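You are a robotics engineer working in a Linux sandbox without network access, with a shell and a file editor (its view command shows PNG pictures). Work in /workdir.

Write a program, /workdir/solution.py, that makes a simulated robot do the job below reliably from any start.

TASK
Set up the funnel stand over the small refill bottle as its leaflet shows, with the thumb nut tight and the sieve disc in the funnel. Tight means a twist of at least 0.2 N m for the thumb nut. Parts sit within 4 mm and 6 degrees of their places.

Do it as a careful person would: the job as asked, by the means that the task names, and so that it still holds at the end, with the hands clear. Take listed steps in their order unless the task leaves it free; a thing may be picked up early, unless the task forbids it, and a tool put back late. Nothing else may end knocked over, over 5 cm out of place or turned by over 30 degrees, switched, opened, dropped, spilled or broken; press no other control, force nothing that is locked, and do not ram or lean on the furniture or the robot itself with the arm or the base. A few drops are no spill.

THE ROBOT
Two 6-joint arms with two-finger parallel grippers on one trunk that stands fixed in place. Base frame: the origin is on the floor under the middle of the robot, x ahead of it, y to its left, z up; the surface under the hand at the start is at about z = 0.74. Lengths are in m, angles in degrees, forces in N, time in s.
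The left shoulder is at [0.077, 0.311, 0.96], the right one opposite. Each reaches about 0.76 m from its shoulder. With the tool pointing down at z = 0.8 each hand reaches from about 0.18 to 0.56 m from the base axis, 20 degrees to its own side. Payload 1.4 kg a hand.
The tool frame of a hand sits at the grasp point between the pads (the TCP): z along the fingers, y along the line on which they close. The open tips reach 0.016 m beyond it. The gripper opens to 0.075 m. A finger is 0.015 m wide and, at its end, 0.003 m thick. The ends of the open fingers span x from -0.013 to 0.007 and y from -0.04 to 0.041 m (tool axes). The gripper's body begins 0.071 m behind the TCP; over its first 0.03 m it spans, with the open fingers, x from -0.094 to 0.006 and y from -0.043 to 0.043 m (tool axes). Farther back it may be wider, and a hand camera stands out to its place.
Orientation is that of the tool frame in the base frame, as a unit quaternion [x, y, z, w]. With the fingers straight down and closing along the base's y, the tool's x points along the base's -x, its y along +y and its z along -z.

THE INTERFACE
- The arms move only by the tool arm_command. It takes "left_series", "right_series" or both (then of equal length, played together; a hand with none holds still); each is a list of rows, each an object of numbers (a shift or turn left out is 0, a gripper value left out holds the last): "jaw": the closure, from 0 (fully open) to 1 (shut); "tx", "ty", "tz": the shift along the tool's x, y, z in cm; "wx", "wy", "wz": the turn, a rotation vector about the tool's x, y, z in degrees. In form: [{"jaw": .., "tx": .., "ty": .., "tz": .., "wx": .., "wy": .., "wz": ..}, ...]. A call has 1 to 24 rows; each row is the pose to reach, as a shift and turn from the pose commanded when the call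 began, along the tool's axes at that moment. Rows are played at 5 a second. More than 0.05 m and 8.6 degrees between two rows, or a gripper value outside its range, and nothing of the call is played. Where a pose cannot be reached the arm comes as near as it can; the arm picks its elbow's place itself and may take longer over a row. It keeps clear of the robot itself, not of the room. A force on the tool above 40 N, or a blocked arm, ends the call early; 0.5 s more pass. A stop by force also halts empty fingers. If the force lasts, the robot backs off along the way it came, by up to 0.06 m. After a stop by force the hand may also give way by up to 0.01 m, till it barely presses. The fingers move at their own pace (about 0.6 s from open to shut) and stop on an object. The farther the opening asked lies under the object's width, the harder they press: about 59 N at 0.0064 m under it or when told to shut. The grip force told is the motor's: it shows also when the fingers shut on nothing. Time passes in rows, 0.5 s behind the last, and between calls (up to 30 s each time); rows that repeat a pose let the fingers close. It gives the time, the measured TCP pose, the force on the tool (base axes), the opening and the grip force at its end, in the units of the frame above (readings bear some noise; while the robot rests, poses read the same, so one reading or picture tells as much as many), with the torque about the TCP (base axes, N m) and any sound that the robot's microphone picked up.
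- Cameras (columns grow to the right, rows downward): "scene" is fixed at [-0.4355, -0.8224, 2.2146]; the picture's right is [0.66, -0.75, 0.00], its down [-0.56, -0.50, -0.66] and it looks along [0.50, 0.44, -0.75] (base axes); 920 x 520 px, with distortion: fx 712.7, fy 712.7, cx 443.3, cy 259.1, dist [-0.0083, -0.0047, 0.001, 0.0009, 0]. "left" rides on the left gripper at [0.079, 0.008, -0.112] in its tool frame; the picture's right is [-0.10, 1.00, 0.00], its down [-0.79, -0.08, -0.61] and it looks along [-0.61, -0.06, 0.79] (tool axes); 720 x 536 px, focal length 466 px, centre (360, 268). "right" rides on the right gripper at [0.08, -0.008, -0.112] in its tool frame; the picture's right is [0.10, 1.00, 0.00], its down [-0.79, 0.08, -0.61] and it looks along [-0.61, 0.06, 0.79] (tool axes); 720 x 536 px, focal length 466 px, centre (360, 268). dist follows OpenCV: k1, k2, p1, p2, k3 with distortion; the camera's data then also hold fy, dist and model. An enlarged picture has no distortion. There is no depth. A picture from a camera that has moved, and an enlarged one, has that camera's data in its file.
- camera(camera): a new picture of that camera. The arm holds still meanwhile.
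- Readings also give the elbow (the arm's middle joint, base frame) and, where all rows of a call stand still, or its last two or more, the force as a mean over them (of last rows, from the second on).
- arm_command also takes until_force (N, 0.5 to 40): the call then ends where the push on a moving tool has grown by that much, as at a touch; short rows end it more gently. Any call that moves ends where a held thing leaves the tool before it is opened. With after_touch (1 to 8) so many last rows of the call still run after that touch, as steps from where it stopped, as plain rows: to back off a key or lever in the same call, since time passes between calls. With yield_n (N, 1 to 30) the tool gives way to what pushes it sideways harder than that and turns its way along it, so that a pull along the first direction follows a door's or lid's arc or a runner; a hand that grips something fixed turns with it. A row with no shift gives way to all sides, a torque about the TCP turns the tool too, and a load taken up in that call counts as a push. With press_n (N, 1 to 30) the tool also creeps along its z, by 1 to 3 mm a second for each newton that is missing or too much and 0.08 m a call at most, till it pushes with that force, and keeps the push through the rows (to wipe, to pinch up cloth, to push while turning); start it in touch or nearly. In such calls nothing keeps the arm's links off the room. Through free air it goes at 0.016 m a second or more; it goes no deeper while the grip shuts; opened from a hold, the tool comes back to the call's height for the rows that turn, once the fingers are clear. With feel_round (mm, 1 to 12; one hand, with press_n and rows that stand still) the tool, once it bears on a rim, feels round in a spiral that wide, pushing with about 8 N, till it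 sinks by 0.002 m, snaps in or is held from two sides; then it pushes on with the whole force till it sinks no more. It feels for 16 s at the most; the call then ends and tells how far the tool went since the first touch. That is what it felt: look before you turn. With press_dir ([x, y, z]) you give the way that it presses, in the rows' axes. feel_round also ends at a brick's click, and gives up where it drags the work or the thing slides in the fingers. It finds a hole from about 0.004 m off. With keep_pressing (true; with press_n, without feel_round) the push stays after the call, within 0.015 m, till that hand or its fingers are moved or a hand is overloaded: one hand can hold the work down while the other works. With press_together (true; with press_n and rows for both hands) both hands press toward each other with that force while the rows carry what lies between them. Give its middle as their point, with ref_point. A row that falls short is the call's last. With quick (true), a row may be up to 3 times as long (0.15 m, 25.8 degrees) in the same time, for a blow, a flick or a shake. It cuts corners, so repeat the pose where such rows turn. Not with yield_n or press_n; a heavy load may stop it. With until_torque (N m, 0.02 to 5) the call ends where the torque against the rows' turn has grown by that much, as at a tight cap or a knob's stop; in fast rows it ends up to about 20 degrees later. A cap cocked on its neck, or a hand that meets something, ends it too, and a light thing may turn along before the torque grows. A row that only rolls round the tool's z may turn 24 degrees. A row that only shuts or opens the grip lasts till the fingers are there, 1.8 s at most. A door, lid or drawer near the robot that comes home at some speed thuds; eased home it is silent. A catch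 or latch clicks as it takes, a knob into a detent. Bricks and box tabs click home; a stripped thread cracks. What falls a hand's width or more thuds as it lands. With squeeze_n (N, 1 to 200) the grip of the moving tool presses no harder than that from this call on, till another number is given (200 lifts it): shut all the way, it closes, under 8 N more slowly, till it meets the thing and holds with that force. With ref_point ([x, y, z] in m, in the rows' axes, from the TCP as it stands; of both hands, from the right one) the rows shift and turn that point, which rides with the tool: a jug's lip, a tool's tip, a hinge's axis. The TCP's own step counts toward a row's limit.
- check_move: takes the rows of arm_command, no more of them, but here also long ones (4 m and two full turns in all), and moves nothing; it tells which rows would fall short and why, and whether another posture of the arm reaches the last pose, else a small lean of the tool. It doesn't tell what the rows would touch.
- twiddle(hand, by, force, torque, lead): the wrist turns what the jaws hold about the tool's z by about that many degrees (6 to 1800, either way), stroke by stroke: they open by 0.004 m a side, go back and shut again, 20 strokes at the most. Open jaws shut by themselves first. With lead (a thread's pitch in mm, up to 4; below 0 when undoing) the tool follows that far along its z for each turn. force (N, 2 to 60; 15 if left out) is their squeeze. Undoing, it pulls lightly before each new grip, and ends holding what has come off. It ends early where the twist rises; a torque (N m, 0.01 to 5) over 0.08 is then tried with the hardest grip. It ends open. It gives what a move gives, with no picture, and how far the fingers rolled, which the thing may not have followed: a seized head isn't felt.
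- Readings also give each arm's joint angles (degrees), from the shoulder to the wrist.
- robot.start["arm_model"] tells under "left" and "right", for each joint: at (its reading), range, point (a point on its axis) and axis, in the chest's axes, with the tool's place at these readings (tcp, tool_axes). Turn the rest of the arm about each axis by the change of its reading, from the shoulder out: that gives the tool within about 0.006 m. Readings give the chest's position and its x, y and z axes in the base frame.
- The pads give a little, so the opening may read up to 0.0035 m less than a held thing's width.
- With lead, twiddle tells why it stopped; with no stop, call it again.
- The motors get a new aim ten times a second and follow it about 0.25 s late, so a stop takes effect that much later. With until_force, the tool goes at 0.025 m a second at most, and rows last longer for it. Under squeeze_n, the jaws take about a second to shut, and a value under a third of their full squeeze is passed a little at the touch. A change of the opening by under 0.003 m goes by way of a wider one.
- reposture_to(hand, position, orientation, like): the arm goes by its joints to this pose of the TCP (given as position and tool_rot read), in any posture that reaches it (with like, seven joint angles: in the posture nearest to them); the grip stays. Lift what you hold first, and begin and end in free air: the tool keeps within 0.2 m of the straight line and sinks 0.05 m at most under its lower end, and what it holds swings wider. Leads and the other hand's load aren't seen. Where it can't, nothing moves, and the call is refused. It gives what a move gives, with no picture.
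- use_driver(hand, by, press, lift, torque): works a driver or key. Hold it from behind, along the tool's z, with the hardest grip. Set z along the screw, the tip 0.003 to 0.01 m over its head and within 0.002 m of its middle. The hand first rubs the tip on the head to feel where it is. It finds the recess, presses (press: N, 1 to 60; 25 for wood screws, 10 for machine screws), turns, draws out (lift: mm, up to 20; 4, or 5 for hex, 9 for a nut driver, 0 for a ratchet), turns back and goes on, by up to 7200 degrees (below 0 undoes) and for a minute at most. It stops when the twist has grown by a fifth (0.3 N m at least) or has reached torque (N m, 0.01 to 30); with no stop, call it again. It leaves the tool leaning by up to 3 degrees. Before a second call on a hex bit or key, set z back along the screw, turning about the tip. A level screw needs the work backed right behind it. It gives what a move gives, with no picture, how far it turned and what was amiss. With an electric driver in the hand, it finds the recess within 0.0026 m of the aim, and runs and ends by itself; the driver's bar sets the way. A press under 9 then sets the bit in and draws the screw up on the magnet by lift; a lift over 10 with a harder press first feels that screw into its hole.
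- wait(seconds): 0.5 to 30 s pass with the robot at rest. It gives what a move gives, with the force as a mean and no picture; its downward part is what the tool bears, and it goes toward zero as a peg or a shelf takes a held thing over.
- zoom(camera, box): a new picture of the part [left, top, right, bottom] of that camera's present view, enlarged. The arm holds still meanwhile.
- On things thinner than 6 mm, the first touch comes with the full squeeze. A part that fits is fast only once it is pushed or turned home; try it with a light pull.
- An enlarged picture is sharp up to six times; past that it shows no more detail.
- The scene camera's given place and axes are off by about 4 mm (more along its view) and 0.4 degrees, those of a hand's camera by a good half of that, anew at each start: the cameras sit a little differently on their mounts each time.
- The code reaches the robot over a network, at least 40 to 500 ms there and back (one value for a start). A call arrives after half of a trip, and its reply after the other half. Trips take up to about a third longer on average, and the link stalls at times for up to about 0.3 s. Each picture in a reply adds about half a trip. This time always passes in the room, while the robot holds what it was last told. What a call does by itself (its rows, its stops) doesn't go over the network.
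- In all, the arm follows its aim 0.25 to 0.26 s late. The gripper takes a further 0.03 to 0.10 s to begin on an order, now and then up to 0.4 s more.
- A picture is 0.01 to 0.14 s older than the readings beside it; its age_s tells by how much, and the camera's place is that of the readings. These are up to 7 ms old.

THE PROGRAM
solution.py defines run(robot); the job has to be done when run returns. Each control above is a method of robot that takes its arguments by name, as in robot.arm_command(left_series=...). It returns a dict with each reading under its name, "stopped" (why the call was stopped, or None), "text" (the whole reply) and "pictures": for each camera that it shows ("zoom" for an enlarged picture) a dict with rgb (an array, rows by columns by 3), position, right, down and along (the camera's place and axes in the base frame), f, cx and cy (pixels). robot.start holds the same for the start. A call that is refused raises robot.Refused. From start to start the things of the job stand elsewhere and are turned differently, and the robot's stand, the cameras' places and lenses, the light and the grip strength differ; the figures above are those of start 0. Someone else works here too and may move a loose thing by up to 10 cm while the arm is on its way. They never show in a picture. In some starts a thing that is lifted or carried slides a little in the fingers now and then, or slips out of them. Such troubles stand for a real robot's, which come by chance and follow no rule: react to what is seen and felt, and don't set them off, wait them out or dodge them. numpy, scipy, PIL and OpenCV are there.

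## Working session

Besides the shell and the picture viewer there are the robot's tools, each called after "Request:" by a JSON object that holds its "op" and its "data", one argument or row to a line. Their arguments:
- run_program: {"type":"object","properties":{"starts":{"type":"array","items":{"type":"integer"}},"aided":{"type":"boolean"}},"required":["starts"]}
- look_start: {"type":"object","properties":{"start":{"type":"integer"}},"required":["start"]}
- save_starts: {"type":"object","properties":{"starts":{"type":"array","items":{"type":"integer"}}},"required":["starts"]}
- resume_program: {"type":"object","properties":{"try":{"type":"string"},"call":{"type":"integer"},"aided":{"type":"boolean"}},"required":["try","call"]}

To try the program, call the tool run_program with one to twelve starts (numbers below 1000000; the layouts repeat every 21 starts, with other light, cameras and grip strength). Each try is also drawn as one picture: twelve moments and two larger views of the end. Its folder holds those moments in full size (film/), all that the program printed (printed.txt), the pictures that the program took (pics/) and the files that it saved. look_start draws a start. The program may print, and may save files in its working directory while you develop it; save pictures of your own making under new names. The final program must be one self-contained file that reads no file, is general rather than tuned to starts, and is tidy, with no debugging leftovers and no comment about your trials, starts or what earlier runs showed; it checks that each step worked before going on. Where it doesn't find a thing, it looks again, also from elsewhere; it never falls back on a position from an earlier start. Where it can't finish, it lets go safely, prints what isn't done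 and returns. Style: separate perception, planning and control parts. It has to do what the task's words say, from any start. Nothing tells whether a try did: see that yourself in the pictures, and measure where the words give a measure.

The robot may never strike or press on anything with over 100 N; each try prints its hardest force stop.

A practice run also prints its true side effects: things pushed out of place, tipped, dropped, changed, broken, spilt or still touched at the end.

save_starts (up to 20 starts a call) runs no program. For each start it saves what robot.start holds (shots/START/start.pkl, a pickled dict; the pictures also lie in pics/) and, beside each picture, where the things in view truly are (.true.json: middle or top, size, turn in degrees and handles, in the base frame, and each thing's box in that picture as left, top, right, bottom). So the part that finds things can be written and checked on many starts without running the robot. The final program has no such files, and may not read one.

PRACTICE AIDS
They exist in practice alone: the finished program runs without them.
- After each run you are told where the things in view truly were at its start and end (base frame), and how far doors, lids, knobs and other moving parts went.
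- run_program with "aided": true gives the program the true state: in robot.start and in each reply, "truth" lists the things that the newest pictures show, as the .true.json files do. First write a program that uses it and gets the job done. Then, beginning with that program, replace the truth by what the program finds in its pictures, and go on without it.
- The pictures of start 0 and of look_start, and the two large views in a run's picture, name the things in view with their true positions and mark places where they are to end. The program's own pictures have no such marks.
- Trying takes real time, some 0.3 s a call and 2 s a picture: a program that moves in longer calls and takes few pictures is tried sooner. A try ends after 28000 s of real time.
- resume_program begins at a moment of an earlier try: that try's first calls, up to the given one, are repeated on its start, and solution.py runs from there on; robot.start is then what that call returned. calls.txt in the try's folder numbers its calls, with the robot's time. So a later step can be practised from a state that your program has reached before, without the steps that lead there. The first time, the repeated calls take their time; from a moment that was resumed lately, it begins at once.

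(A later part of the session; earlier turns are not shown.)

```bash
cd /workdir; cat dev/src/10_geometry.py dev/src/20_parts.py
```

```text
"""Set up the funnel stand over the refill bottle, in the order of its leaflet.

Perception fits the known shapes of the kit to the cameras' pictures. Planning chooses hands, holds,
routes and places to look from. Control moves the soft arms and seats the parts with a light touch.
The job at the end ties these together; it looks before each grasp and after each release.
"""
import itertools
from dataclasses import dataclass, replace

import cv2
import numpy as np
from numpy.linalg import inv, norm
from scipy.spatial.transform import Rotation

MM = 1e-3
DEG = np.pi / 180
TABLE = 0.74
X, Y, Z = np.eye(3)


class Setback(Exception):
    """A step did not work out. It may be tried again."""


# ======================================================================================
# Geometry: poses are 4 x 4 matrices, small changes of pose are (shift, rotation vector)
# ======================================================================================

def turn(vector):
    vector = np.asarray(vector, float)
    return Rotation.from_rotvec(vector.reshape(-1, 3)).as_matrix().reshape(vector.shape + (3,))


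def turn_vector(rotation):
    return Rotation.from_matrix(rotation).as_rotvec()


def pose(place=(0, 0, 0), rotation=np.eye(3)):
    place = np.asarray(place, float)
    frame = np.zeros(np.broadcast_shapes(place.shape[:-1], rotation.shape[:-2]) + (4, 4))
    frame[..., :3, :3], frame[..., :3, 3], frame[..., 3, 3] = rotation, place, 1
    return frame


def spin(angle):
    return pose(rotation=turn(np.multiply.outer(angle, Z)))


def shifted(frame, shift):
    return pose(shift) @ frame


def nudged(frame, change):
    return pose(frame[:3, 3] + change[..., :3], turn(change[..., 3:]) @ frame[:3, :3])


def gap(frame, origin):
    """The change that takes origin to frame."""
    return np.r_[frame[:3, 3] - origin[:3, 3], turn_vector(frame[:3, :3] @ origin[:3, :3].T)]


def carry(frame, points):
    """Points given in a frame (or in each of many), expressed outside it."""
    points = np.asarray(points, float)
    moved = np.atleast_2d(points) @ np.swapaxes(frame[..., :3, :3], -1, -2) + frame[..., None, :3, 3]
    return moved[..., 0, :] if points.ndim == 1 else moved


def unit(vectors):
    return vectors / (norm(vectors, axis=-1, keepdims=True) + 1e-15)


def dot(a, b):
    return (a * b).sum(-1)


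def angle_between(a, b):
    return np.arccos(np.clip(dot(unit(a), unit(b)), -1, 1))


def both(rotation):
    """A rotation that acts on both halves of a change of pose."""
    return np.kron(np.eye(2), rotation)


def belief(shifts_mm, turns_deg, axes=np.eye(3)):
    """The information matrix of a pose that is known this well along and about the axes."""
    spread = np.r_[np.ones(3) * shifts_mm * MM, np.ones(3) * turns_deg * DEG]
    return both(axes) @ np.diag(spread ** -2) @ both(axes).T


def loosened(information, floor):
    """Information after an error that is known as well as floor has been added."""
    return information - information @ np.linalg.solve(information + floor, information)


def seen_at(information, lever):
    """Information about a pose, for a point of the same body from which lever leads to its origin."""
    transport = np.eye(6)
    transport[:3, 3:] = np.cross(np.eye(3), lever).T
    return transport.T @ information @ transport


def pivoted(frame, point, vector):
    return pose(point, turn(vector)) @ pose(-point) @ frame


def tool_turn(yaw, lean):
    """Tool axes with level closing line, the fingers leaning from straight down toward yaw."""
    return turn(np.multiply.outer(yaw, Z)) @ turn(np.multiply.outer(-lean, Y)) @ np.diag([-1., 1, -1])


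def along(start, end):
    """A pose at start whose z leads to end."""
    return pose(start, turn(unit(np.cross(Z, end - start) + 1e-9 * X) * angle_between(Z, end - start)))


def straight(start, end, step=0.02, step_angle=5 * DEG):
    """Evenly spaced poses after start, up to end."""
    change = gap(end, start)
    count = int(max(1, np.ceil(norm(change[:3]) / step), np.ceil(norm(change[3:]) / step_angle)))
    return nudged(start, np.outer(np.arange(1, count + 1) / count, change))


# ======================================================================================
# Shapes: surfaces whose edges can be looked for in pictures (sizes in mm)
# ======================================================================================

def turned(profile, x=0, sides=40):
    """A round surface. Rows: radius, height, rounding, how plainly that edge shows."""
    angles = np.arange(sides) * 2 * np.pi / sides
    circle = np.c_[np.cos(angles), np.sin(angles)] / np.cos(np.pi / sides)
    rings = [np.c_[circle * r + (x, 0), np.full(sides, z)] for r, z, *_ in profile]
    return np.array(rings) * MM, [row[2:] for row in profile], (0, 0)


def squared(profile, x=0, rounding=0, y=0):
    """A four-sided surface. Rows: half length, half width, height, rounding, plainness."""
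    corners = np.array([[1, 1], [-1, 1], [-1, -1], [1, -1]])
    rings = [np.c_[corners * (a, b) + (x, y), np.full(4, z)] for a, b, z, *_ in profile]
    return np.array(rings) * MM, [row[3:] for row in profile], (rounding, 1)


def block(half_x, half_y, bottom, top, x=0, rounding=0, foot=1, y=0):
    return squared([(0, 0, bottom, 0, 0), (half_x, half_y, bottom, rounding, foot),
                    (half_x, half_y, top, rounding, 1), (0, 0, top, 0, 0)], x, rounding, y)


def spread_along(starts, ends, step):
    """Points spread over line segments, as the segment's number and the share of its length."""
    counts = np.maximum(1, np.round(norm(ends - starts, axis=1) / step)).astype(int)
    rank = np.arange(counts.sum()) - np.repeat(np.cumsum(counts) - counts, counts)
    return np.repeat(np.arange(len(counts)), counts), (rank + 0.5) / np.repeat(counts, counts)


class Shape:
    """A solid. An edge with a plainness below zero counts only against the background."""

    def __init__(self, *surfaces):
        faces, edges = [], []
        for rings, ring_marks, side_marks in surfaces:
            following = np.roll(rings, -1, 1)
            quads = np.stack([rings[:-1], following[:-1], following[1:], rings[1:]], 2)
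            normals = unit(np.cross(quads[:, :, 2] - quads[:, :, 0], quads[:, :, 3] - quads[:, :, 1]))
            faces.append(quads.reshape(-1, 4, 3))
            ones = np.ones((rings.shape[1], 1))
            for i in range(len(rings) - 1):
                if i:
                    edges.append(np.hstack([rings[i], following[i], normals[i - 1], normals[i], ones * ring_marks[i]]))
                if rings[i, 0, 2] != rings[i + 1, 0, 2]:
                    edges.append(np.hstack([rings[i], rings[i + 1], normals[i], np.roll(normals[i], 1, 0),
                                            ones * side_marks]))
        self.faces, self.edges = np.concatenate(faces), np.vstack(edges)
        corners = self.faces.reshape(-1, 3)
        self.middle = (corners.min(0) + corners.max(0)) / 2
        self.radius = norm(corners - self.middle, axis=1).max()

    def facing(self, eye):
        """The faces that are turned toward eye, as seen from there, and their normals."""
        faces = self.faces - eye
        normals = np.cross(faces[:, 2] - faces[:, 0], faces[:, 3] - faces[:, 1])
        front = dot(normals, faces[:, 0]) < 0
        return faces[front], normals[front]

    def contour(self, eye, step):
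        """Points on the edges that show from eye, with their directions and weights."""
        sight = eye - (self.edges[:, :3] + self.edges[:, 3:6]) / 2
        first, second = dot(self.edges[:, 6:9], sight), dot(self.edges[:, 9:12], sight)
        outer = first * second < 0
        shown = outer | ((self.edges[:, 13] > 0) & (first > 0) & (second > 0))
        edges, outer = self.edges[shown], outer[shown]
        which, share = spread_along(edges[:, :3], edges[:, 3:6], step)
        start, end, side_a, side_b, marks = np.split(edges[which], [3, 6, 9, 12], 1)
        outer, rounding, plainness = outer[which], marks[:, :1] * MM, marks[:, 1]
        sharp, along = start + (end - start) * share[:, None], unit(end - start)
        outward, grazing = unit(side_a + side_b), unit(np.cross(along, eye - sharp))
        outward[outer] = (grazing * np.sign(dot(grazing, outward))[:, None])[outer]
        points = sharp + rounding * (outward - (side_a + side_b) / (1 + dot(side_a, side_b))[:, None])
        weights = np.where(outer, np.where(plainness < 0, -plainness, np.maximum(plainness, 0.7)), 0.7 * plainness)
        seen = ~self.hides(eye, sharp)
        return points[seen], along[seen], weights[seen]

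    def hides(self, eye, points):
        rays = points - eye
        hidden = norm(np.cross(unit(rays), self.middle - eye), axis=1) < self.radius
        if hidden.any():
            rays, (faces, normals) = rays[hidden], self.facing(eye)
            behind = (rays - 0.3 * MM * unit(rays)) @ normals.T < dot(normals, faces[:, 0])
            for i in range(4):
                behind &= rays @ np.cross(faces[:, i], faces[:, (i + 1) % 4]).T <= 0
            hidden[hidden] = behind.any(1)
        return hidden


class Lines:
    """Edges that show from any side, such as print."""

    def __init__(self, *lines):
        self.starts = np.vstack([line[:-1] for line in lines]) * MM
        self.ends = np.vstack([line[1:] for line in lines]) * MM
        self.middle = self.starts.mean(0)

    def contour(self, eye, step):
        which, share = spread_along(self.starts, self.ends, step)
        span = (self.ends - self.starts)[which]
        return self.starts[which] + span * share[:, None], unit(span), np.ones(len(which))


class Obstacle:
    """A rough solid of rounded prisms: x, bottom, top, half length, half width, corner radius."""

    def __init__(self, bulk, frame=pose(), padding=0.0):
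        self.bulk, self.back, self.padding = np.array(bulk, float) * MM, inv(frame), padding

    def distance(self, points):
        x, y, z = np.moveaxis(points @ self.back[:3, :3].T + self.back[:3, 3], -1, 0)
        nearest = np.inf
        for middle, bottom, top, half_x, half_y, corner in self.bulk:
            flat = beyond(abs(x - middle) - half_x + corner, abs(y) - half_y + corner) - corner
            nearest = np.minimum(nearest, beyond(flat, np.maximum(bottom - z, z - top)))
        return nearest - self.padding


def beyond(a, b):
    """Signed distance from a corner, given those from its two sides."""
    return np.sqrt(np.maximum(a, 0) ** 2 + np.maximum(b, 0) ** 2) + np.minimum(np.maximum(a, b), 0)


# ======================================================================================
# The kit (sizes in mm, each part's frame at the middle of its foot)
# ======================================================================================

@dataclass(frozen=True)
class Grip:
    """A place where the pads can take a part."""
    point: tuple            # between the pads, in the part's frame
    width: float
    opening: float
    depth: float = 11       # how far that point lies beyond the TCP
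    yaws: tuple = (0,)      # directions across the closing line, degrees
    cost: float = 0

    def fits(self, opening):
        """Whether shut fingers that read this opening, in metres, hold it."""
        return -5 < opening / MM - self.width < 2


@dataclass(eq=False)
class Part:
    name: str
    shape: Shape
    bulk: list              # rounded prisms: x, bottom, top, half length, half width, corner radius
    colour: tuple           # ranges of red to green, blue to green and brightness: logarithms, the table is 0
    patch: Shape = None     # what has that colour, if not all of it
    order: int = 1          # it looks alike after a turn by 360 / order degrees; 0 if it is round
    rests: tuple = ((0, 0),)    # ways to lie on the table: tilt about y in degrees, height of its frame
    layovers: tuple = ((0, 0),)     # ways to put it down there
    grips: tuple = ()
    squeeze: float = 200

    @property
    def girth(self):
        return max(half_x for _, _, _, half_x, _, _ in self.bulk) * MM

    def twins(self, count=24):
        count = self.order or count
        return spin(np.arange(count) * 2 * np.pi / count)

    def nearest(self, frame, like):
        """The pose that looks like frame and is turned most as like is."""
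        between = frame[:3, :3].T @ like[:3, :3]
        angle = np.arctan2(between[1, 0] - between[0, 1], between[0, 0] + between[1, 1])
        if self.order:
            angle = np.round(angle * self.order / 2 / np.pi) * 2 * np.pi / self.order
        return frame @ spin(angle)

    def near(self, frame, like, distance_mm, angle_deg):
        change = gap(self.nearest(frame, like), like)
        return norm(change[:3]) < distance_mm * MM and norm(change[3:]) < angle_deg * DEG

    def lying(self, rest, step):
        """Its distinct poses in one way of resting, in turns of step, with its coloured middle over the origin."""
        tilt, height = rest
        frame = pose([0, 0, TABLE + height * MM], turn(tilt * DEG * Y))
        frame[:2, 3] -= carry(frame, (self.patch or self.shape).middle)[:2]
        period = 2 * np.pi if tilt % 180 else 2 * np.pi / self.order if self.order else step
        return spin(np.arange(0, period - step / 2, step)) @ frame


def drum(radius, bottom, top, x=0):
    return x, bottom, top, radius, radius, radius


def brick(half_x, half_y, bottom, top, x=0):
    return x, bottom, top, half_x, half_y, 0


BLUE = (-0.6, -0.09), (0.18, 0.7), (-2.5, -0.3)
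PALE = (-0.12, -0.005), (0.045, 0.22), (-0.9, 0.5)

BASE = Part(
    "base",
    Shape(block(95, 55, 1.5, 18, rounding=3, foot=-0.3),
          turned([(33.2, 17, 0, 0), (33.2, 18, 0, 0.3), (33.2, 22, 0, 1), (29.8, 22, 0, 1), (29.8, 18, 0, 0.3),
                  (29.8, 17, 0, 0)], 35),
          squared([(13.2, 13.2, 17, 0, 0), (13.2, 13.2, 18, 0, 0.3), (13.2, 13.2, 68, 0.3, 1), (8.3, 8.3, 68, 0, 1),
                   (8.3, 8.3, 18, 0, 0), (0, 0, 18, 0, 0)], -60, 0.3)),
    [brick(95, 55, 0, 18), drum(33.2, 18, 22, 35), brick(13.2, 13.2, 18, 68, -60)], BLUE)

PLAN_VIEW = block(34.5, 60, -1, 0.2, 50, y=-102)
LEAFLET = Part(
    "leaflet", Shape(block(150.5, 210.5, -2, 0, 154.5, foot=0), PLAN_VIEW),
    [brick(153, 212, -60, 0, 153)], BLUE, Shape(PLAN_VIEW), rests=((-61.3, 0),))

HOLDER = Part(
    "holder",
    Shape(block(85, 40, 0, 14, rounding=2, foot=-0.3),
          squared([(17, 17, 13, 0, 0), (17, 17, 14, 0, 0.5), (17, 17, 40, 0.5, 1), (9.3, 9.3, 40, 0, 0.5),
                   (9.3, 9.3, 14, 0, 0), (0, 0, 14, 0, 0)], 50, 0.5),
          turned([(30, 13, 0, 0), (30, 14, 0, 1), (30, 80, 0.5, 1), (25, 80, 0.5, 1), (25, 15, 0, 0),
                  (0, 15, 0, 0)], -40)),
    [brick(85, 40, 0, 14), brick(17, 17, 14, 40, 50), drum(30, 14, 80, -40)],
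    ((0.09, 0.32), (-0.36, -0.06), (-2.5, -0.3)),
    Shape(block(47, 40, 7, 14, 38), block(38, 5, 7, 14, -47, y=35), block(38, 5, 7, 14, -47, y=-35)))

CUP = Part(
    "drip cup",
    Shape(turned([(0, 0, 0, 0), (29, 0, 1, -0.4), (29, 18, 0.4, 1), (25.8, 18, 0.4, 1), (25.8, 3, 0, 0.5),
                  (0, 3, 0, 0)])),
    [drum(29, 0, 18)], PALE,
    order=0, rests=((0, 0), (180, 18), (90, 29)), layovers=((0, 0), (90, 29)),
    grips=(Grip((0, 0, 14.5), 58, 75), Grip((0, 0, 5), 58, 75, cost=1)), squeeze=40)

BOTTLE = Part(
    "bottle",
    Shape(turned([(0, 0, 0, 0), (25, 0, 4, -0.4), (25, 29.6, 0, 1.5), (25, 36, 0, 1.5), (25, 62.9, 0, 1.5),
                  (25, 69.3, 0, 1.5), (25, 85, 0, 0), (12.5, 105.5, 0, 0), (12.5, 125, 0.3, 0.6), (11.3, 125, 0, 0),
                  (11.3, 100, 0, 0), (0, 100, 0, 0)])),
    [drum(25, 0, 90), drum(20, 90, 102), drum(12.5, 102, 125)], ((-0.7, -0.1), (-0.5, 0.04), (-2, -0.3)),
    Shape(*(turned([(25, z, 0, 0), (25, z + 6.4, 0, 0)]) for z in (29.6, 62.9))),
    order=0, rests=((0, 0), (90, 25)),
    grips=(Grip((0, 0, 72), 50, 75, 4), Grip((0, 0, 116), 25, 55, 8, cost=0.6)), squeeze=40)

POST = Part(
    "post",
    Shape(block(8, 8, 0, 162, rounding=0.4), block(4.9, 4.9, 161, 173.5, rounding=1),
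          turned([(3, 172, 0, 0), (3, 190, 1.5, 0), (0, 190, 0, 0)], sides=16)),
    [brick(8, 8, 0, 162), brick(5, 5, 162, 190)], ((-0.1, 0.09), (-0.07, 0.16), (-1, -0.12)),
    order=4, rests=((90, 8),), layovers=((90, 8),),
    grips=(Grip((0, 0, 120), 16, 46, 4), Grip((0, 0, 145), 16, 46, 4, cost=0.3), Grip((0, 0, 120), 16, 46, 13, cost=1)))

RING_ARM = Part(
    "ring arm",
    Shape(squared([(5.5, 5.5, 1, 0, 0), (5.5, 5.5, 0, 0, 0.5), (13, 13, 0, 0.5, -0.5), (13, 13, 12, 0.5, 1),
                   (5.5, 5.5, 12, 0, 1), (5.5, 5.5, 1, 0, 0)], rounding=0.5),
          block(27, 7.8, 0, 12, 37, 0.5, -0.5),
          turned([(25.4, 1, 0, 0), (25.4, 0, 0, -0.7), (34, 0, 0.5, -0.5), (34, 12, 0.5, 1), (25.4, 12, 0.5, 1),
                  (25.4, 1, 0, 0)], 95)),
    [brick(13, 13, 0, 12), brick(27, 7.8, 0, 12, 37), drum(34, 0, 12, 95)], ((-0.12, 0.08), (-0.05, 0.24), (-3, -0.6)),
    grips=(Grip((44, 0, 10), 15.6, 40, yaws=(0, 180)), Grip((33, 0, 11), 15.6, 40, yaws=(0, 180), cost=0.4),
           Grip((95, 0, 11), 68, 75, yaws=(0, 25, 50, 130, 155, 180, 205, 230, 310, 335), cost=1)))

NUT = Part(
    "thumb nut",
    Shape(turned([(0, 0, 0, 0), (8, 0, 0, 0), (8, 4, 0, 0), (13.3, 4, 0, -0.7), (13.3, 14, 0, 1), (3.25, 14, 0, 1),
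                  (3.25, 1, 0, 0), (0, 1, 0, 0)], sides=24)),
    [drum(13.3, 0, 14)], ((-0.06, 0.33), (-1.6, -0.38), (-2.5, 0.3)),
    order=0, rests=((0, 0), (180, 14), (90, 13.3)), layovers=((0, 0), (90, 13.3)),
    grips=(Grip((0, 0, 11), 26.6, 48), Grip((0, 0, 6), 26.6, 48, 13, cost=1)))

FUNNEL = Part(
    "funnel",
    Shape(turned([(0, 0, 0, 0), (4.9, 0, 0.5, -0.5), (6.4, 30, 0, 0), (24, 62.5, 0, 0), (29, 62.5, 0.5, -1),
                  (29, 79, 0.4, 1), (26.3, 79, 0.4, 1), (26.3, 64.5, 0, 0.3), (21.4, 64.5, 0, 0.6), (21.4, 62.5, 0, 0),
                  (3, 32, 0, 0), (0, 32, 0, 0)])),
    [drum(6.4, 0, 33), drum(13, 33, 44), drum(21, 44, 58), drum(29, 58, 79)], ((0.34, 1.5), (-2, -0.08), (-2.5, 0)),
    order=0, rests=((0, 0), (180, 79), (69, 4.6)), layovers=((69, 4.6), (90, 29), (103, 46)),
    grips=(Grip((0, 0, 73), 58, 75), Grip((0, 0, 67), 58, 75, cost=1)), squeeze=40)

SIEVE = Part(
    "sieve disc",
    Shape(turned([(0, 0, 0, 0), (25, 0, 0.8, -0.4), (25, 3.8, 0.8, 1), (22.1, 3.8, 0, 1), (6, 3.8, 0, 0.3),
                  (6, 30, 2, 0), (0, 30, 0, 0)])),
    [drum(25, 0, 4), drum(6, 4, 30)], PALE,
    order=0, rests=((0, 0), (126, 22.5)), grips=(Grip((0, 0, 24), 12, 36),), squeeze=40)


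@dataclass(frozen=True)
class Seat:
    """A part's place in or on another one."""
    receiver: Part
    x: float                # in the frame of the base or the holder
    z: float
    entry: float            # how far over its place the part comes into the receiver
    narrows: float          # from what height on it may touch
    limits: tuple = (5, 4)  # a part that is seen farther off than this (mm, degrees) is not home
    stroke: float = 0       # how many degrees it is turned there, either way


# The leaflet's steps, in their order.
STAND_SEATS = {
    CUP: Seat(BASE, 35, 18, 4, 4, (3, 2.5)),
    BOTTLE: Seat(CUP, 35, 21, 15, 15),
    POST: Seat(BASE, -60, 18, 50, 50),
    RING_ARM: Seat(POST, -60, 180, 28, 28, (7.5, 10)),
    NUT: Seat(POST, -60, 192, 16, 16, (7, 5), 40),
    FUNNEL: Seat(RING_ARM, 35, 129.5, 62.5, 16.5),
    SIEVE: Seat(FUNNEL, 35, 194, 14.5, 14.5, (7, 6)),
}
HOLDER_SEATS = {POST: Seat(HOLDER, 50, 14, 26, 26), FUNNEL: Seat(HOLDER, -40, 17.5, 62.5, 12)}
THINGS = (BASE, LEAFLET, HOLDER, POST, BOTTLE, FUNNEL, RING_ARM, NUT, CUP, SIEVE)


@dataclass(eq=False)
class Berth:
    """A pose in which a part may be left: on a seat, or else on the table."""
    frame: np.ndarray
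    seat: Seat = Seat(None, 0, 0, 0, 0)

    @property
    def hover(self):
        """The height from which the part is lowered, and to which it is lifted out."""
        return max(self.seat.entry + 20, 30) * MM


# ======================================================================================
# The robot's build
# ======================================================================================

SIDES = {"left": 1, "right": -1}
OPEN = 0.075
UPPER_ARM, FOREARM, WRIST_LINK, ELBOW_KINK = 0.264, 0.2522, 0.074, 13.76 * DEG
WRIST = np.array([-0.044, 0, -0.1663])
LOWEST_JOINTS = np.array([-145, -88, 20, -88, -88, -118]) * DEG
HIGHEST_JOINTS = np.array([145, 118, 175, 88, 88, 118]) * DEG
STIFFNESS = np.array([80, 80, 80, 10, 10, 10])      # N m per radian
FRICTION = np.array([0.12, 0.36, 0.28, 0.26, 0.16, 0.15]) * DEG     # how far a moving joint trails its aim


def other(side):
    return "right" if side == "left" else "left"


def shoulder(side):
    return np.array([0.06, 0.3 * SIDES[side], 0.96])


def joints_for(side, tool):
    """Joint angles for one or many tool poses; out of reach, the arm is stretched toward them."""
    wrist = carry(tool, WRIST) - shoulder(side)
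    swing = np.arctan2(wrist[..., 1], wrist[..., 0])
    out, across, _ = np.moveaxis(turn(np.multiply.outer(swing, Z)), -1, 0)
    tool_x, tool_z = tool[..., :3, 0], tool[..., :3, 2]
    aside = np.clip(dot(tool_z, across), -1, 1)
    link = unit(tool_z - aside[..., None] * across)
    inward = np.cross(across, link)
    roll = np.arctan2(dot(np.cross(inward, tool_x), tool_z), dot(inward, tool_x))
    end = wrist - WRIST_LINK * link
    reach, rise = dot(end, out) - 0.02, end[..., 2]
    bend = np.arccos(np.clip((reach ** 2 + rise ** 2 - UPPER_ARM ** 2 - FOREARM ** 2) / (2 * UPPER_ARM * FOREARM), -1, 1))
    lift = np.arctan2(reach, rise) - np.arctan2(FOREARM * np.sin(bend), UPPER_ARM + FOREARM * np.cos(bend))
    pitch = np.arctan2(dot(link, out), link[..., 2]) % (2 * np.pi) - lift - bend - ELBOW_KINK
    return np.stack([swing, lift, bend + ELBOW_KINK, pitch, np.arcsin(aside), roll], -1)


def chain(side, joints):
    """A point on each joint's axis, the axes and the tool's pose, for one or many postures."""
    _, lift, elbow, pitch, aside, roll = np.moveaxis(joints[..., None], -2, 0)
    out, across, up = np.moveaxis(turn(np.multiply.outer(joints[..., 0], Z)), -1, 0)
    upper, fore, link = (np.sin(a) * out + np.cos(a) * up for a in (lift, lift + elbow - ELBOW_KINK, lift + elbow + pitch))
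    steps = [0 * out, 0.02 * out, UPPER_ARM * upper, FOREARM * fore, WRIST_LINK * link, 0 * out]
    points = shoulder(side) + np.cumsum(np.stack(steps, -2), -2)
    outward = np.cross(link, across)
    tool_z = np.cos(aside) * link + np.sin(aside) * across
    tool_x = -np.cos(roll) * outward - np.sin(roll) * np.cross(tool_z, outward)
    rotation = np.stack([tool_x, np.cross(tool_z, tool_x), tool_z], -1)
    axes = np.stack([up, across, across, across, outward, tool_z], -2)
    return points, axes, pose(points[..., 5, :] - rotation @ WRIST, rotation)


def weight_torques(points, axes, tool):
    """About what the arm's own weight puts on each joint."""
    centres = (points[..., 1:5, :] + points[..., 2:, :]) / 2
    centres = np.concatenate([centres, carry(tool, [[-0.04, 0, -0.09]])], -2)
    borne = np.triu(np.ones((6, 5)), -1) * [1, 1, 0.4, 0.35, 0.6] * 9.81
    return dot(axes, np.cross(Z, borne @ centres - borne.sum(1)[:, None] * points))


def joint_margin(joints):
    return np.minimum(joints - LOWEST_JOINTS, HIGHEST_JOINTS - joints).min(-1)


def finger_edges(width):
    edge = np.array([[8.7, 18, -44.2], [8.5, 6.2, -15.6], [6.5, 2.6, 14], [6.5, 0, 14], [-5.1, 0, 14],
                     [-21.8, 0, -7.2], [-38.3, 0, -34.2]]) + Y * width / MM / 2
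    return Lines(edge, edge * [1, -1, 1])


def limb_shape(start, end):
    """A link of the arm, and its pose."""
    length = norm(end - start) / MM
    return Shape(turned([(0, -35, 0, 0), (42, -35, 0, 0), (42, length + 35, 0, 0), (0, length + 35, 0, 0)], sides=6)), along(start, end)


def hand_shape(width):
    """The hand, a little too large, for telling what it hides."""
    surfaces = [block(52, 75, -105, -61, -44), block(34, 34, -205, -105, -44)]
    for sign in (1, -1):
        rings = np.array([[[8, -1, z], [8, thick, z], [back, thick, z], [back, -1, z]] if thick else [[0, 0, z]] * 4
                          for thick, z, back in ((0, -66, 0), (25, -66, -62), (25, -55, -54), (8, -15, -29),
                                                 (3, 15, -7), (0, 15, 0))]) * MM + Y * width / 2
        surfaces.append((rings[:, ::sign] * [1, sign, 1], [(0, 0)] * 6, (0, 0)))
    return Shape(*surfaces)
```

Request:
{"op": "run_program", "data": {
  "starts": [2,3,4,6,8,10,11,13,14,15,16,17],
  "aided": true
}}

```text
start 2: the program ran to its end; ended at 149 s after 50 calls; force stops 0; side effects: none; picture: runs/031_start2/film.png
truly, at the start (base frame, m): drip cup middle [0.393, -0.144, 0.749], turned -53.0 degrees; small refill bottle middle [0.349, -0.263, 0.802], turned 73.0 degrees; square post middle [0.53, 0.082, 0.849], turned -70.0 degrees; ring arm middle [0.324, 0.032, 0.746], turned 125.0 degrees; small orange funnel middle [0.535, 0.296, 0.779], turned -61.0 degrees; sieve disc middle [0.542, -0.33, 0.755], turned -127.0 degrees; thumb nut middle [0.372, 0.227, 0.747], turned 24.0 degrees; funnel holder middle [0.513, 0.129, 0.78], turned -70.0 degrees; funnel stand base middle [0.52, -0.1, 0.774], turned -90.0 degrees
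truly, at the end (base frame, m): drip cup middle [0.393, -0.144, 0.749], turned -53.0 degrees; small refill bottle middle [0.349, -0.263, 0.802], turned 73.0 degrees; square post middle [0.53, 0.082, 0.849], turned -70.0 degrees; ring arm middle [0.324, 0.032, 0.746], turned 125.0 degrees; small orange funnel middle [0.535, 0.296, 0.779], turned -61.0 degrees; sieve disc middle [0.542, -0.33, 0.755], turned -127.0 degrees; thumb nut middle [0.372, 0.227, 0.747], turned 24.0 degrees; funnel holder middle [0.513, 0.129, 0.78], turned -70.0 degrees; funnel stand base middle [0.52, -0.1, 0.774], turned -90.0 degrees; funnel stand leaflet middle [0.742, 0.006, 0.873], turned -93.0 degrees
[50]   ~~~~~~~~~~^^^^^^^^^^^^^^^^^^^^^^^^^^^^^^^^^^^^^^^^^^
  File "solution.py", line 763, in colour_map
    red, green, blue = np.moveaxis(np.log(sample(view.soft, view.pixels(points))) - view.table_colour, -1, 0)
                                          ~~~~~~^^^^^^^^^^^^^^^^^^^^^^^^^^^^^^^^
  File "solution.py", line 639, in sample
    return cv2.remap(image, places.astype(np.float32), None, cv2.INTER_LINEAR, borderMode=cv2.BORDER_REPLICATE)
           ~~~~~~~~~^^^^^^^^^^^^^^^^^^^^^^^^^^^^^^^^^^^^^^^^^^^^^^^^^^^^^^^^^^^^^^^^^^^^^^^^^^^^^^^^^^^^^^^^^^^
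cv2.error: OpenCV(4.12.0) /io/opencv/modules/imgproc/src/imgwarp.cpp:1703: error: (-215:Assertion failed) !_map1.empty() in function 'remap'


calls 50 time 148 cpu 23

start 3: the program ran to its end; ended at 1298 s after 553 calls; force stops 0; side effects: none; picture: runs/031_start3/film.png
truly, at the start (base frame, m): drip cup middle [0.403, -0.156, 0.749], turned 159.0 degrees; small refill bottle middle [0.427, -0.366, 0.802], turned 73.0 degrees; square post middle [0.628, 0.014, 0.849], turned -93.0 degrees; ring arm middle [0.496, 0.077, 0.746], turned 79.0 degrees; small orange funnel middle [0.518, 0.21, 0.779], turned -115.0 degrees; sieve disc middle [0.508, -0.342, 0.755], turned 70.0 degrees; thumb nut middle [0.591, -0.379, 0.747], turned -56.0 degrees
truly, at the end (base frame, m): drip cup middle [0.571, -0.235, 0.767], turned 82.0 degrees; small refill bottle middle [0.57, -0.234, 0.823], turned 147.0 degrees; square post middle [0.57, -0.141, 0.853], turned -90.0 degrees; ring arm middle [0.568, -0.199, 0.926], turned -92.0 degrees; small orange funnel middle [0.567, -0.235, 0.909], turned -143.0 degrees; sieve disc middle [0.566, -0.234, 0.949], turned 25.0 degrees; thumb nut middle [0.57, -0.141, 0.94], turned -34.0 degrees
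[24] Setback: the right arm did not get through (out of reach).
[189] Setback: the ring arm is not where it was.
[194] Setback: the ring arm is not where it was.
[477] Setback: the funnel is not where it was.
[553] The funnel stand is set up.
calls 553 time 1298 cpu 181

start 4: the program ran to its end; ended at 1021 s after 492 calls; force stops 0; side effects: none; picture: runs/031_start4/film.png
truly, at the start (base frame, m): drip cup middle [0.311, -0.178, 0.749], turned 148.0 degrees; small refill bottle middle [0.206, -0.448, 0.802], turned 176.0 degrees; square post middle [0.655, 0.021, 0.849], turned -155.0 degrees; ring arm middle [0.403, 0.004, 0.746], turned -144.0 degrees; small orange funnel middle [0.465, 0.055, 0.779], turned -84.0 degrees; sieve disc middle [0.424, -0.298, 0.755], turned -3.0 degrees; thumb nut middle [0.616, -0.18, 0.747], turned 38.0 degrees
truly, at the end (base frame, m): drip cup middle [0.485, -0.18, 0.767], turned 88.0 degrees; small refill bottle middle [0.486, -0.18, 0.823], turned -154.0 degrees; square post middle [0.551, -0.113, 0.853], turned 135.0 degrees; ring arm middle [0.51, -0.155, 0.926], turned -134.0 degrees; small orange funnel middle [0.484, -0.181, 0.909], turned -68.0 degrees; sieve disc middle [0.483, -0.18, 0.949], turned -62.0 degrees; thumb nut middle [0.551, -0.114, 0.94], turned -42.0 degrees
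[204] Setback: the ring arm is not where it was.
[206] Setback: the ring arm is not where it was.
[492] The funnel stand is set up.
calls 492 time 1021 cpu 76

start 6: the program ran to its end; ended at 1597 s after 541 calls; force stops 0; side effects: none; picture: runs/031_start6/film.png
truly, at the start (base frame, m): drip cup middle [0.477, -0.298, 0.749], turned 65.0 degrees; small refill bottle middle [0.367, -0.161, 0.802], turned 109.0 degrees; square post middle [0.67, 0.131, 0.849], turned -53.0 degrees; ring arm middle [0.487, 0.244, 0.746], turned 105.0 degrees; small orange funnel middle [0.45, 0.288, 0.791], turned 28.0 degrees; sieve disc middle [0.63, -0.248, 0.755], turned -23.0 degrees; thumb nut middle [0.506, 0.101, 0.747], turned 28.0 degrees
truly, at the end (base frame, m): drip cup middle [0.569, -0.085, 0.767], turned 154.0 degrees; small refill bottle middle [0.568, -0.085, 0.823], turned 19.0 degrees; square post middle [0.57, 0.01, 0.853], turned 0.0 degrees; ring arm middle [0.449, 0.209, 0.766], turned 84.0 degrees; small orange funnel middle [0.614, 0.203, 0.779], turned 61.0 degrees; sieve disc middle [0.63, -0.248, 0.755], turned -23.0 degrees; thumb nut middle [0.492, 0.073, 0.747], turned 41.0 degrees
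[240] Setback: the ring arm is not where it was.
[251] Setback: the ring arm is no longer in the fingers.
[289] Setback: not found: ring arm.
[321] Setback: not found: ring arm.
[358] Setback: not found: ring arm.
[394] Setback: not found: ring arm.
[433] Setback: not found: ring arm.
[468] Setback: not found: ring arm.
[502] Setback: not found: ring arm.
[539] Setback: not found: ring arm.
[541] Not in place: ring arm, thumb nut, funnel, sieve disc.
calls 541 time 1597 cpu 255

start 8: the program ran to its end; ended at 1063 s after 455 calls; force stops 0; side effects: none; picture: runs/031_start8/film.png
truly, at the start (base frame, m): drip cup middle [0.274, -0.074, 0.749], turned 165.0 degrees; small refill bottle middle [0.412, -0.298, 0.802], turned 21.0 degrees; square post middle [0.541, 0.176, 0.849], turned -73.0 degrees; ring arm middle [0.307, 0.23, 0.746], turned 175.0 degrees; small orange funnel middle [0.504, 0.105, 0.779], turned -172.0 degrees; sieve disc middle [0.366, -0.064, 0.755], turned 9.0 degrees; thumb nut middle [0.3, 0.116, 0.747], turned -37.0 degrees; funnel holder middle [0.526, 0.224, 0.78], turned -73.0 degrees; funnel stand base middle [0.47, -0.05, 0.774], turned -90.0 degrees; funnel stand leaflet middle [0.683, -0.122, 0.873], turned -93.0 degrees
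truly, at the end (base frame, m): drip cup middle [0.471, -0.085, 0.767], turned 90.0 degrees; small refill bottle middle [0.471, -0.084, 0.823], turned 96.0 degrees; square post middle [0.47, 0.009, 0.853], turned -90.0 degrees; ring arm middle [0.47, -0.049, 0.926], turned -91.0 degrees; small orange funnel middle [0.47, -0.086, 0.909], turned 173.0 degrees; sieve disc middle [0.472, -0.086, 0.949], turned 39.0 degrees; thumb nut middle [0.47, 0.009, 0.94], turned -142.0 degrees; funnel holder middle [0.526, 0.224, 0.78], turned -73.0 degrees
[455] The funnel stand is set up.
calls 455 time 1063 cpu 83

start 10: the program ran to its end; ended at 924 s after 444 calls; force stops 0; side effects: none; picture: runs/031_start10/film.png
truly, at the start (base frame, m): drip cup middle [0.562, -0.18, 0.749], turned 90.0 degrees; small refill bottle middle [0.291, -0.162, 0.802], turned -168.0 degrees; square post middle [0.516, 0.271, 0.849], turned -93.0 degrees; ring arm middle [0.302, 0.23, 0.746], turned 163.0 degrees; small orange funnel middle [0.339, 0.28, 0.779], turned -110.0 degrees; sieve disc middle [0.378, -0.143, 0.755], turned -79.0 degrees; thumb nut middle [0.336, 0.107, 0.747], turned 6.0 degrees; funnel holder middle [0.519, 0.321, 0.78], turned -93.0 degrees; funnel stand base middle [0.47, 0.05, 0.774], turned -90.0 degrees
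truly, at the end (base frame, m): drip cup middle [0.47, 0.014, 0.767], turned 135.0 degrees; small refill bottle middle [0.47, 0.014, 0.823], turned -116.0 degrees; square post middle [0.47, 0.109, 0.853], turned -90.0 degrees; ring arm middle [0.469, 0.051, 0.926], turned -91.0 degrees; small orange funnel middle [0.468, 0.015, 0.909], turned -140.0 degrees; sieve disc middle [0.468, 0.015, 0.949], turned -49.0 degrees; thumb nut middle [0.47, 0.109, 0.94], turned -90.0 degrees; funnel holder middle [0.519, 0.321, 0.78], turned -93.0 degrees
[192] Setback: the ring arm is not where it was.
[444] The funnel stand is set up.
calls 444 time 924 cpu 85

start 11: the program ran to its end; ended at 940 s after 464 calls; force stops 0; side effects: none; picture: runs/031_start11/film.png
truly, at the start (base frame, m): drip cup middle [0.35, -0.09, 0.749], turned 167.0 degrees; small refill bottle middle [0.569, -0.264, 0.802], turned -44.0 degrees; square post middle [0.564, 0.1, 0.849], turned -99.0 degrees; ring arm middle [0.259, 0.145, 0.746], turned -141.0 degrees; small orange funnel middle [0.4, 0.241, 0.779], turned -72.0 degrees; sieve disc middle [0.397, -0.512, 0.755], turned 51.0 degrees; thumb nut middle [0.326, -0.26, 0.747], turned 41.0 degrees; funnel stand base middle [0.47, -0.1, 0.774], turned -90.0 degrees
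truly, at the end (base frame, m): drip cup middle [0.47, -0.135, 0.767], turned 121.0 degrees; small refill bottle middle [0.471, -0.135, 0.823], turned 15.0 degrees; square post middle [0.47, -0.041, 0.853], turned -90.0 degrees; ring arm middle [0.47, -0.099, 0.926], turned -91.0 degrees; small orange funnel middle [0.469, -0.135, 0.909], turned -161.0 degrees; sieve disc middle [0.468, -0.134, 0.949], turned 170.0 degrees; thumb nut middle [0.47, -0.041, 0.94], turned 63.0 degrees
[205] Setback: the thumb nut is no longer in the fingers.
[464] The funnel stand is set up.
calls 464 time 940 cpu 80

start 13: the program ran to its end; ended at 1025 s after 489 calls; force stops 0; side effects: none; picture: runs/031_start13/film.png
truly, at the start (base frame, m): drip cup middle [0.397, -0.289, 0.749], turned -87.0 degrees; small refill bottle middle [0.312, -0.379, 0.802], turned 45.0 degrees; square post middle [0.697, 0.018, 0.849], turned -118.0 degrees; ring arm middle [0.515, 0.166, 0.746], turned 29.0 degrees; small orange funnel middle [0.479, 0.009, 0.779], turned -66.0 degrees; sieve disc middle [0.293, -0.17, 0.755], turned 111.0 degrees; thumb nut middle [0.393, -0.138, 0.747], turned -147.0 degrees
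truly, at the end (base frame, m): drip cup middle [0.485, -0.18, 0.767], turned -27.0 degrees; small refill bottle middle [0.485, -0.179, 0.823], turned 135.0 degrees; square post middle [0.551, -0.113, 0.853], turned -135.0 degrees; ring arm middle [0.511, -0.156, 0.926], turned -134.0 degrees; small orange funnel middle [0.486, -0.182, 0.909], turned -96.0 degrees; sieve disc middle [0.485, -0.183, 0.949], turned 36.0 degrees; thumb nut middle [0.551, -0.114, 0.94], turned -121.0 degrees
[489] The funnel stand is set up.
calls 489 time 1024 cpu 84

start 14: the program ran to its end; ended at 967 s after 463 calls; force stops 0; side effects: none; picture: runs/031_start14/film.png
truly, at the start (base frame, m): drip cup middle [0.317, 0.003, 0.749], turned -133.0 degrees; small refill bottle middle [0.39, -0.248, 0.802], turned 32.0 degrees; square post middle [0.528, 0.247, 0.849], turned -85.0 degrees; ring arm middle [0.26, 0.222, 0.746], turned 165.0 degrees; small orange funnel middle [0.39, 0.222, 0.779], turned 116.0 degrees; sieve disc middle [0.545, -0.298, 0.755], turned 150.0 degrees; thumb nut middle [0.633, 0.169, 0.747], turned -139.0 degrees; funnel holder middle [0.524, 0.297, 0.78], turned -85.0 degrees; funnel stand base middle [0.47, 0.0, 0.774], turned -90.0 degrees
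truly, at the end (base frame, m): drip cup middle [0.47, -0.035, 0.767], turned 167.0 degrees; small refill bottle middle [0.471, -0.034, 0.823], turned 121.0 degrees; square post middle [0.47, 0.059, 0.853], turned -90.0 degrees; ring arm middle [0.47, 0.001, 0.926], turned -90.0 degrees; small orange funnel middle [0.47, -0.036, 0.909], turned 25.0 degrees; sieve disc middle [0.471, -0.037, 0.949], turned -150.0 degrees; thumb nut middle [0.47, 0.059, 0.94], turned 171.0 degrees; funnel holder middle [0.524, 0.297, 0.78], turned -86.0 degrees
[23] Setback: the right arm did not get through (out of reach).
[24] Setback: the right arm did not get through (out of reach).
[463] The funnel stand is set up.
calls 463 time 967 cpu 77

start 15: the program ran to its end; ended at 1045 s after 519 calls; force stops 0; side effects: none; picture: runs/031_start15/film.png
truly, at the start (base frame, m): drip cup middle [0.374, 0.019, 0.749], turned -87.0 degrees; small refill bottle middle [0.49, -0.277, 0.802], turned 39.0 degrees; square post middle [0.56, 0.16, 0.849], turned -90.0 degrees; ring arm middle [0.421, 0.236, 0.746], turned 87.0 degrees; small orange funnel middle [0.484, 0.263, 0.779], turned 8.0 degrees; sieve disc middle [0.39, -0.199, 0.755], turned -17.0 degrees; thumb nut middle [0.506, 0.088, 0.747], turned 147.0 degrees; funnel holder middle [0.56, 0.21, 0.78], turned -90.0 degrees; funnel stand base middle [0.52, -0.05, 0.774], turned -90.0 degrees
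truly, at the end (base frame, m): drip cup middle [0.519, -0.085, 0.767], turned -145.0 degrees; small refill bottle middle [0.518, -0.086, 0.824], turned 100.0 degrees; square post middle [0.52, 0.009, 0.853], turned -90.0 degrees; ring arm middle [0.515, -0.049, 0.926], turned -95.0 degrees; small orange funnel middle [0.513, -0.085, 0.909], turned -114.0 degrees; sieve disc middle [0.512, -0.085, 0.949], turned -78.0 degrees; thumb nut middle [0.52, 0.009, 0.94], turned 125.0 degrees
[519] The funnel stand is set up.
calls 519 time 1045 cpu 83

start 16: the program ran to its end; ended at 456 s after 184 calls; force stops 0; side effects: fs bottle is still touched; picture: runs/031_start16/film.png
truly, at the start (base frame, m): drip cup middle [0.517, -0.199, 0.749], turned 113.0 degrees; small refill bottle middle [0.526, -0.052, 0.802], turned 111.0 degrees; square post middle [0.49, 0.365, 0.849], turned -119.0 degrees; ring arm middle [0.364, 0.289, 0.746], turned 110.0 degrees; small orange funnel middle [0.368, 0.218, 0.779], turned -51.0 degrees; sieve disc middle [0.393, -0.116, 0.755], turned 172.0 degrees; thumb nut middle [0.364, 0.127, 0.747], turned -66.0 degrees; funnel stand base middle [0.52, 0.1, 0.774], turned -90.0 degrees; funnel holder middle [0.514, 0.409, 0.78], turned -119.0 degrees
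truly, at the end (base frame, m): drip cup middle [0.52, 0.066, 0.767], turned -133.0 degrees; small refill bottle middle [0.288, 0.403, 1.036], turned 154.0 degrees; square post middle [0.49, 0.365, 0.849], turned -119.0 degrees; ring arm middle [0.364, 0.289, 0.746], turned 110.0 degrees; small orange funnel middle [0.368, 0.218, 0.779], turned -51.0 degrees; sieve disc middle [0.393, -0.116, 0.755], turned 172.0 degrees; thumb nut middle [0.364, 0.127, 0.747], turned -66.0 degrees; funnel holder middle [0.514, 0.409, 0.78], turned -119.0 degrees
[61] Setback: the drip cup is not where it was.
[63] Setback: the drip cup is not where it was.
[180] Setback: the bottle would not go into its place.
[180] Setback: the bottle cannot be put there as it is held.
[180] Setback: the bottle cannot be put there as it is held.
[180] Setback: the bottle cannot be put there as it is held.
[180] Setback: the bottle cannot be put there as it is held.
[180] Setback: the bottle cannot be put there as it is held.
[180] Setback: the bottle cannot be put there as it is held.
[180] Setback: the bottle cannot be put there as it is held.
[180] Setback: the bottle cannot be put there as it is held.
[180] Setback: the bottle cannot be put there as it is held.
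[180] Setback: the bottle cannot be put there as it is held.
[184] Not in place: bottle, post, ring arm, thumb nut, funnel, sieve disc.
calls 184 time 456 cpu 66

start 17: the program ran to its end; ended at 957 s after 467 calls; force stops 0; side effects: none; picture: runs/031_start17/film.png
truly, at the start (base frame, m): drip cup middle [0.568, -0.39, 0.749], turned 96.0 degrees; small refill bottle middle [0.48, -0.235, 0.802], turned -115.0 degrees; square post middle [0.536, 0.114, 0.849], turned -114.0 degrees; ring arm middle [0.393, 0.234, 0.746], turned -111.0 degrees; small orange funnel middle [0.39, 0.265, 0.779], turned 145.0 degrees; sieve disc middle [0.297, -0.334, 0.755], turned 57.0 degrees; thumb nut middle [0.374, -0.054, 0.747], turned -124.0 degrees
truly, at the end (base frame, m): drip cup middle [0.47, -0.085, 0.767], turned 173.0 degrees; small refill bottle middle [0.47, -0.084, 0.823], turned -59.0 degrees; square post middle [0.47, 0.009, 0.853], turned -90.0 degrees; ring arm middle [0.468, -0.049, 0.926], turned -92.0 degrees; small orange funnel middle [0.467, -0.085, 0.909], turned 25.0 degrees; sieve disc middle [0.468, -0.084, 0.949], turned 162.0 degrees; thumb nut middle [0.47, 0.009, 0.94], turned 167.0 degrees
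[467] The funnel stand is set up.
calls 467 time 957 cpu 76
```

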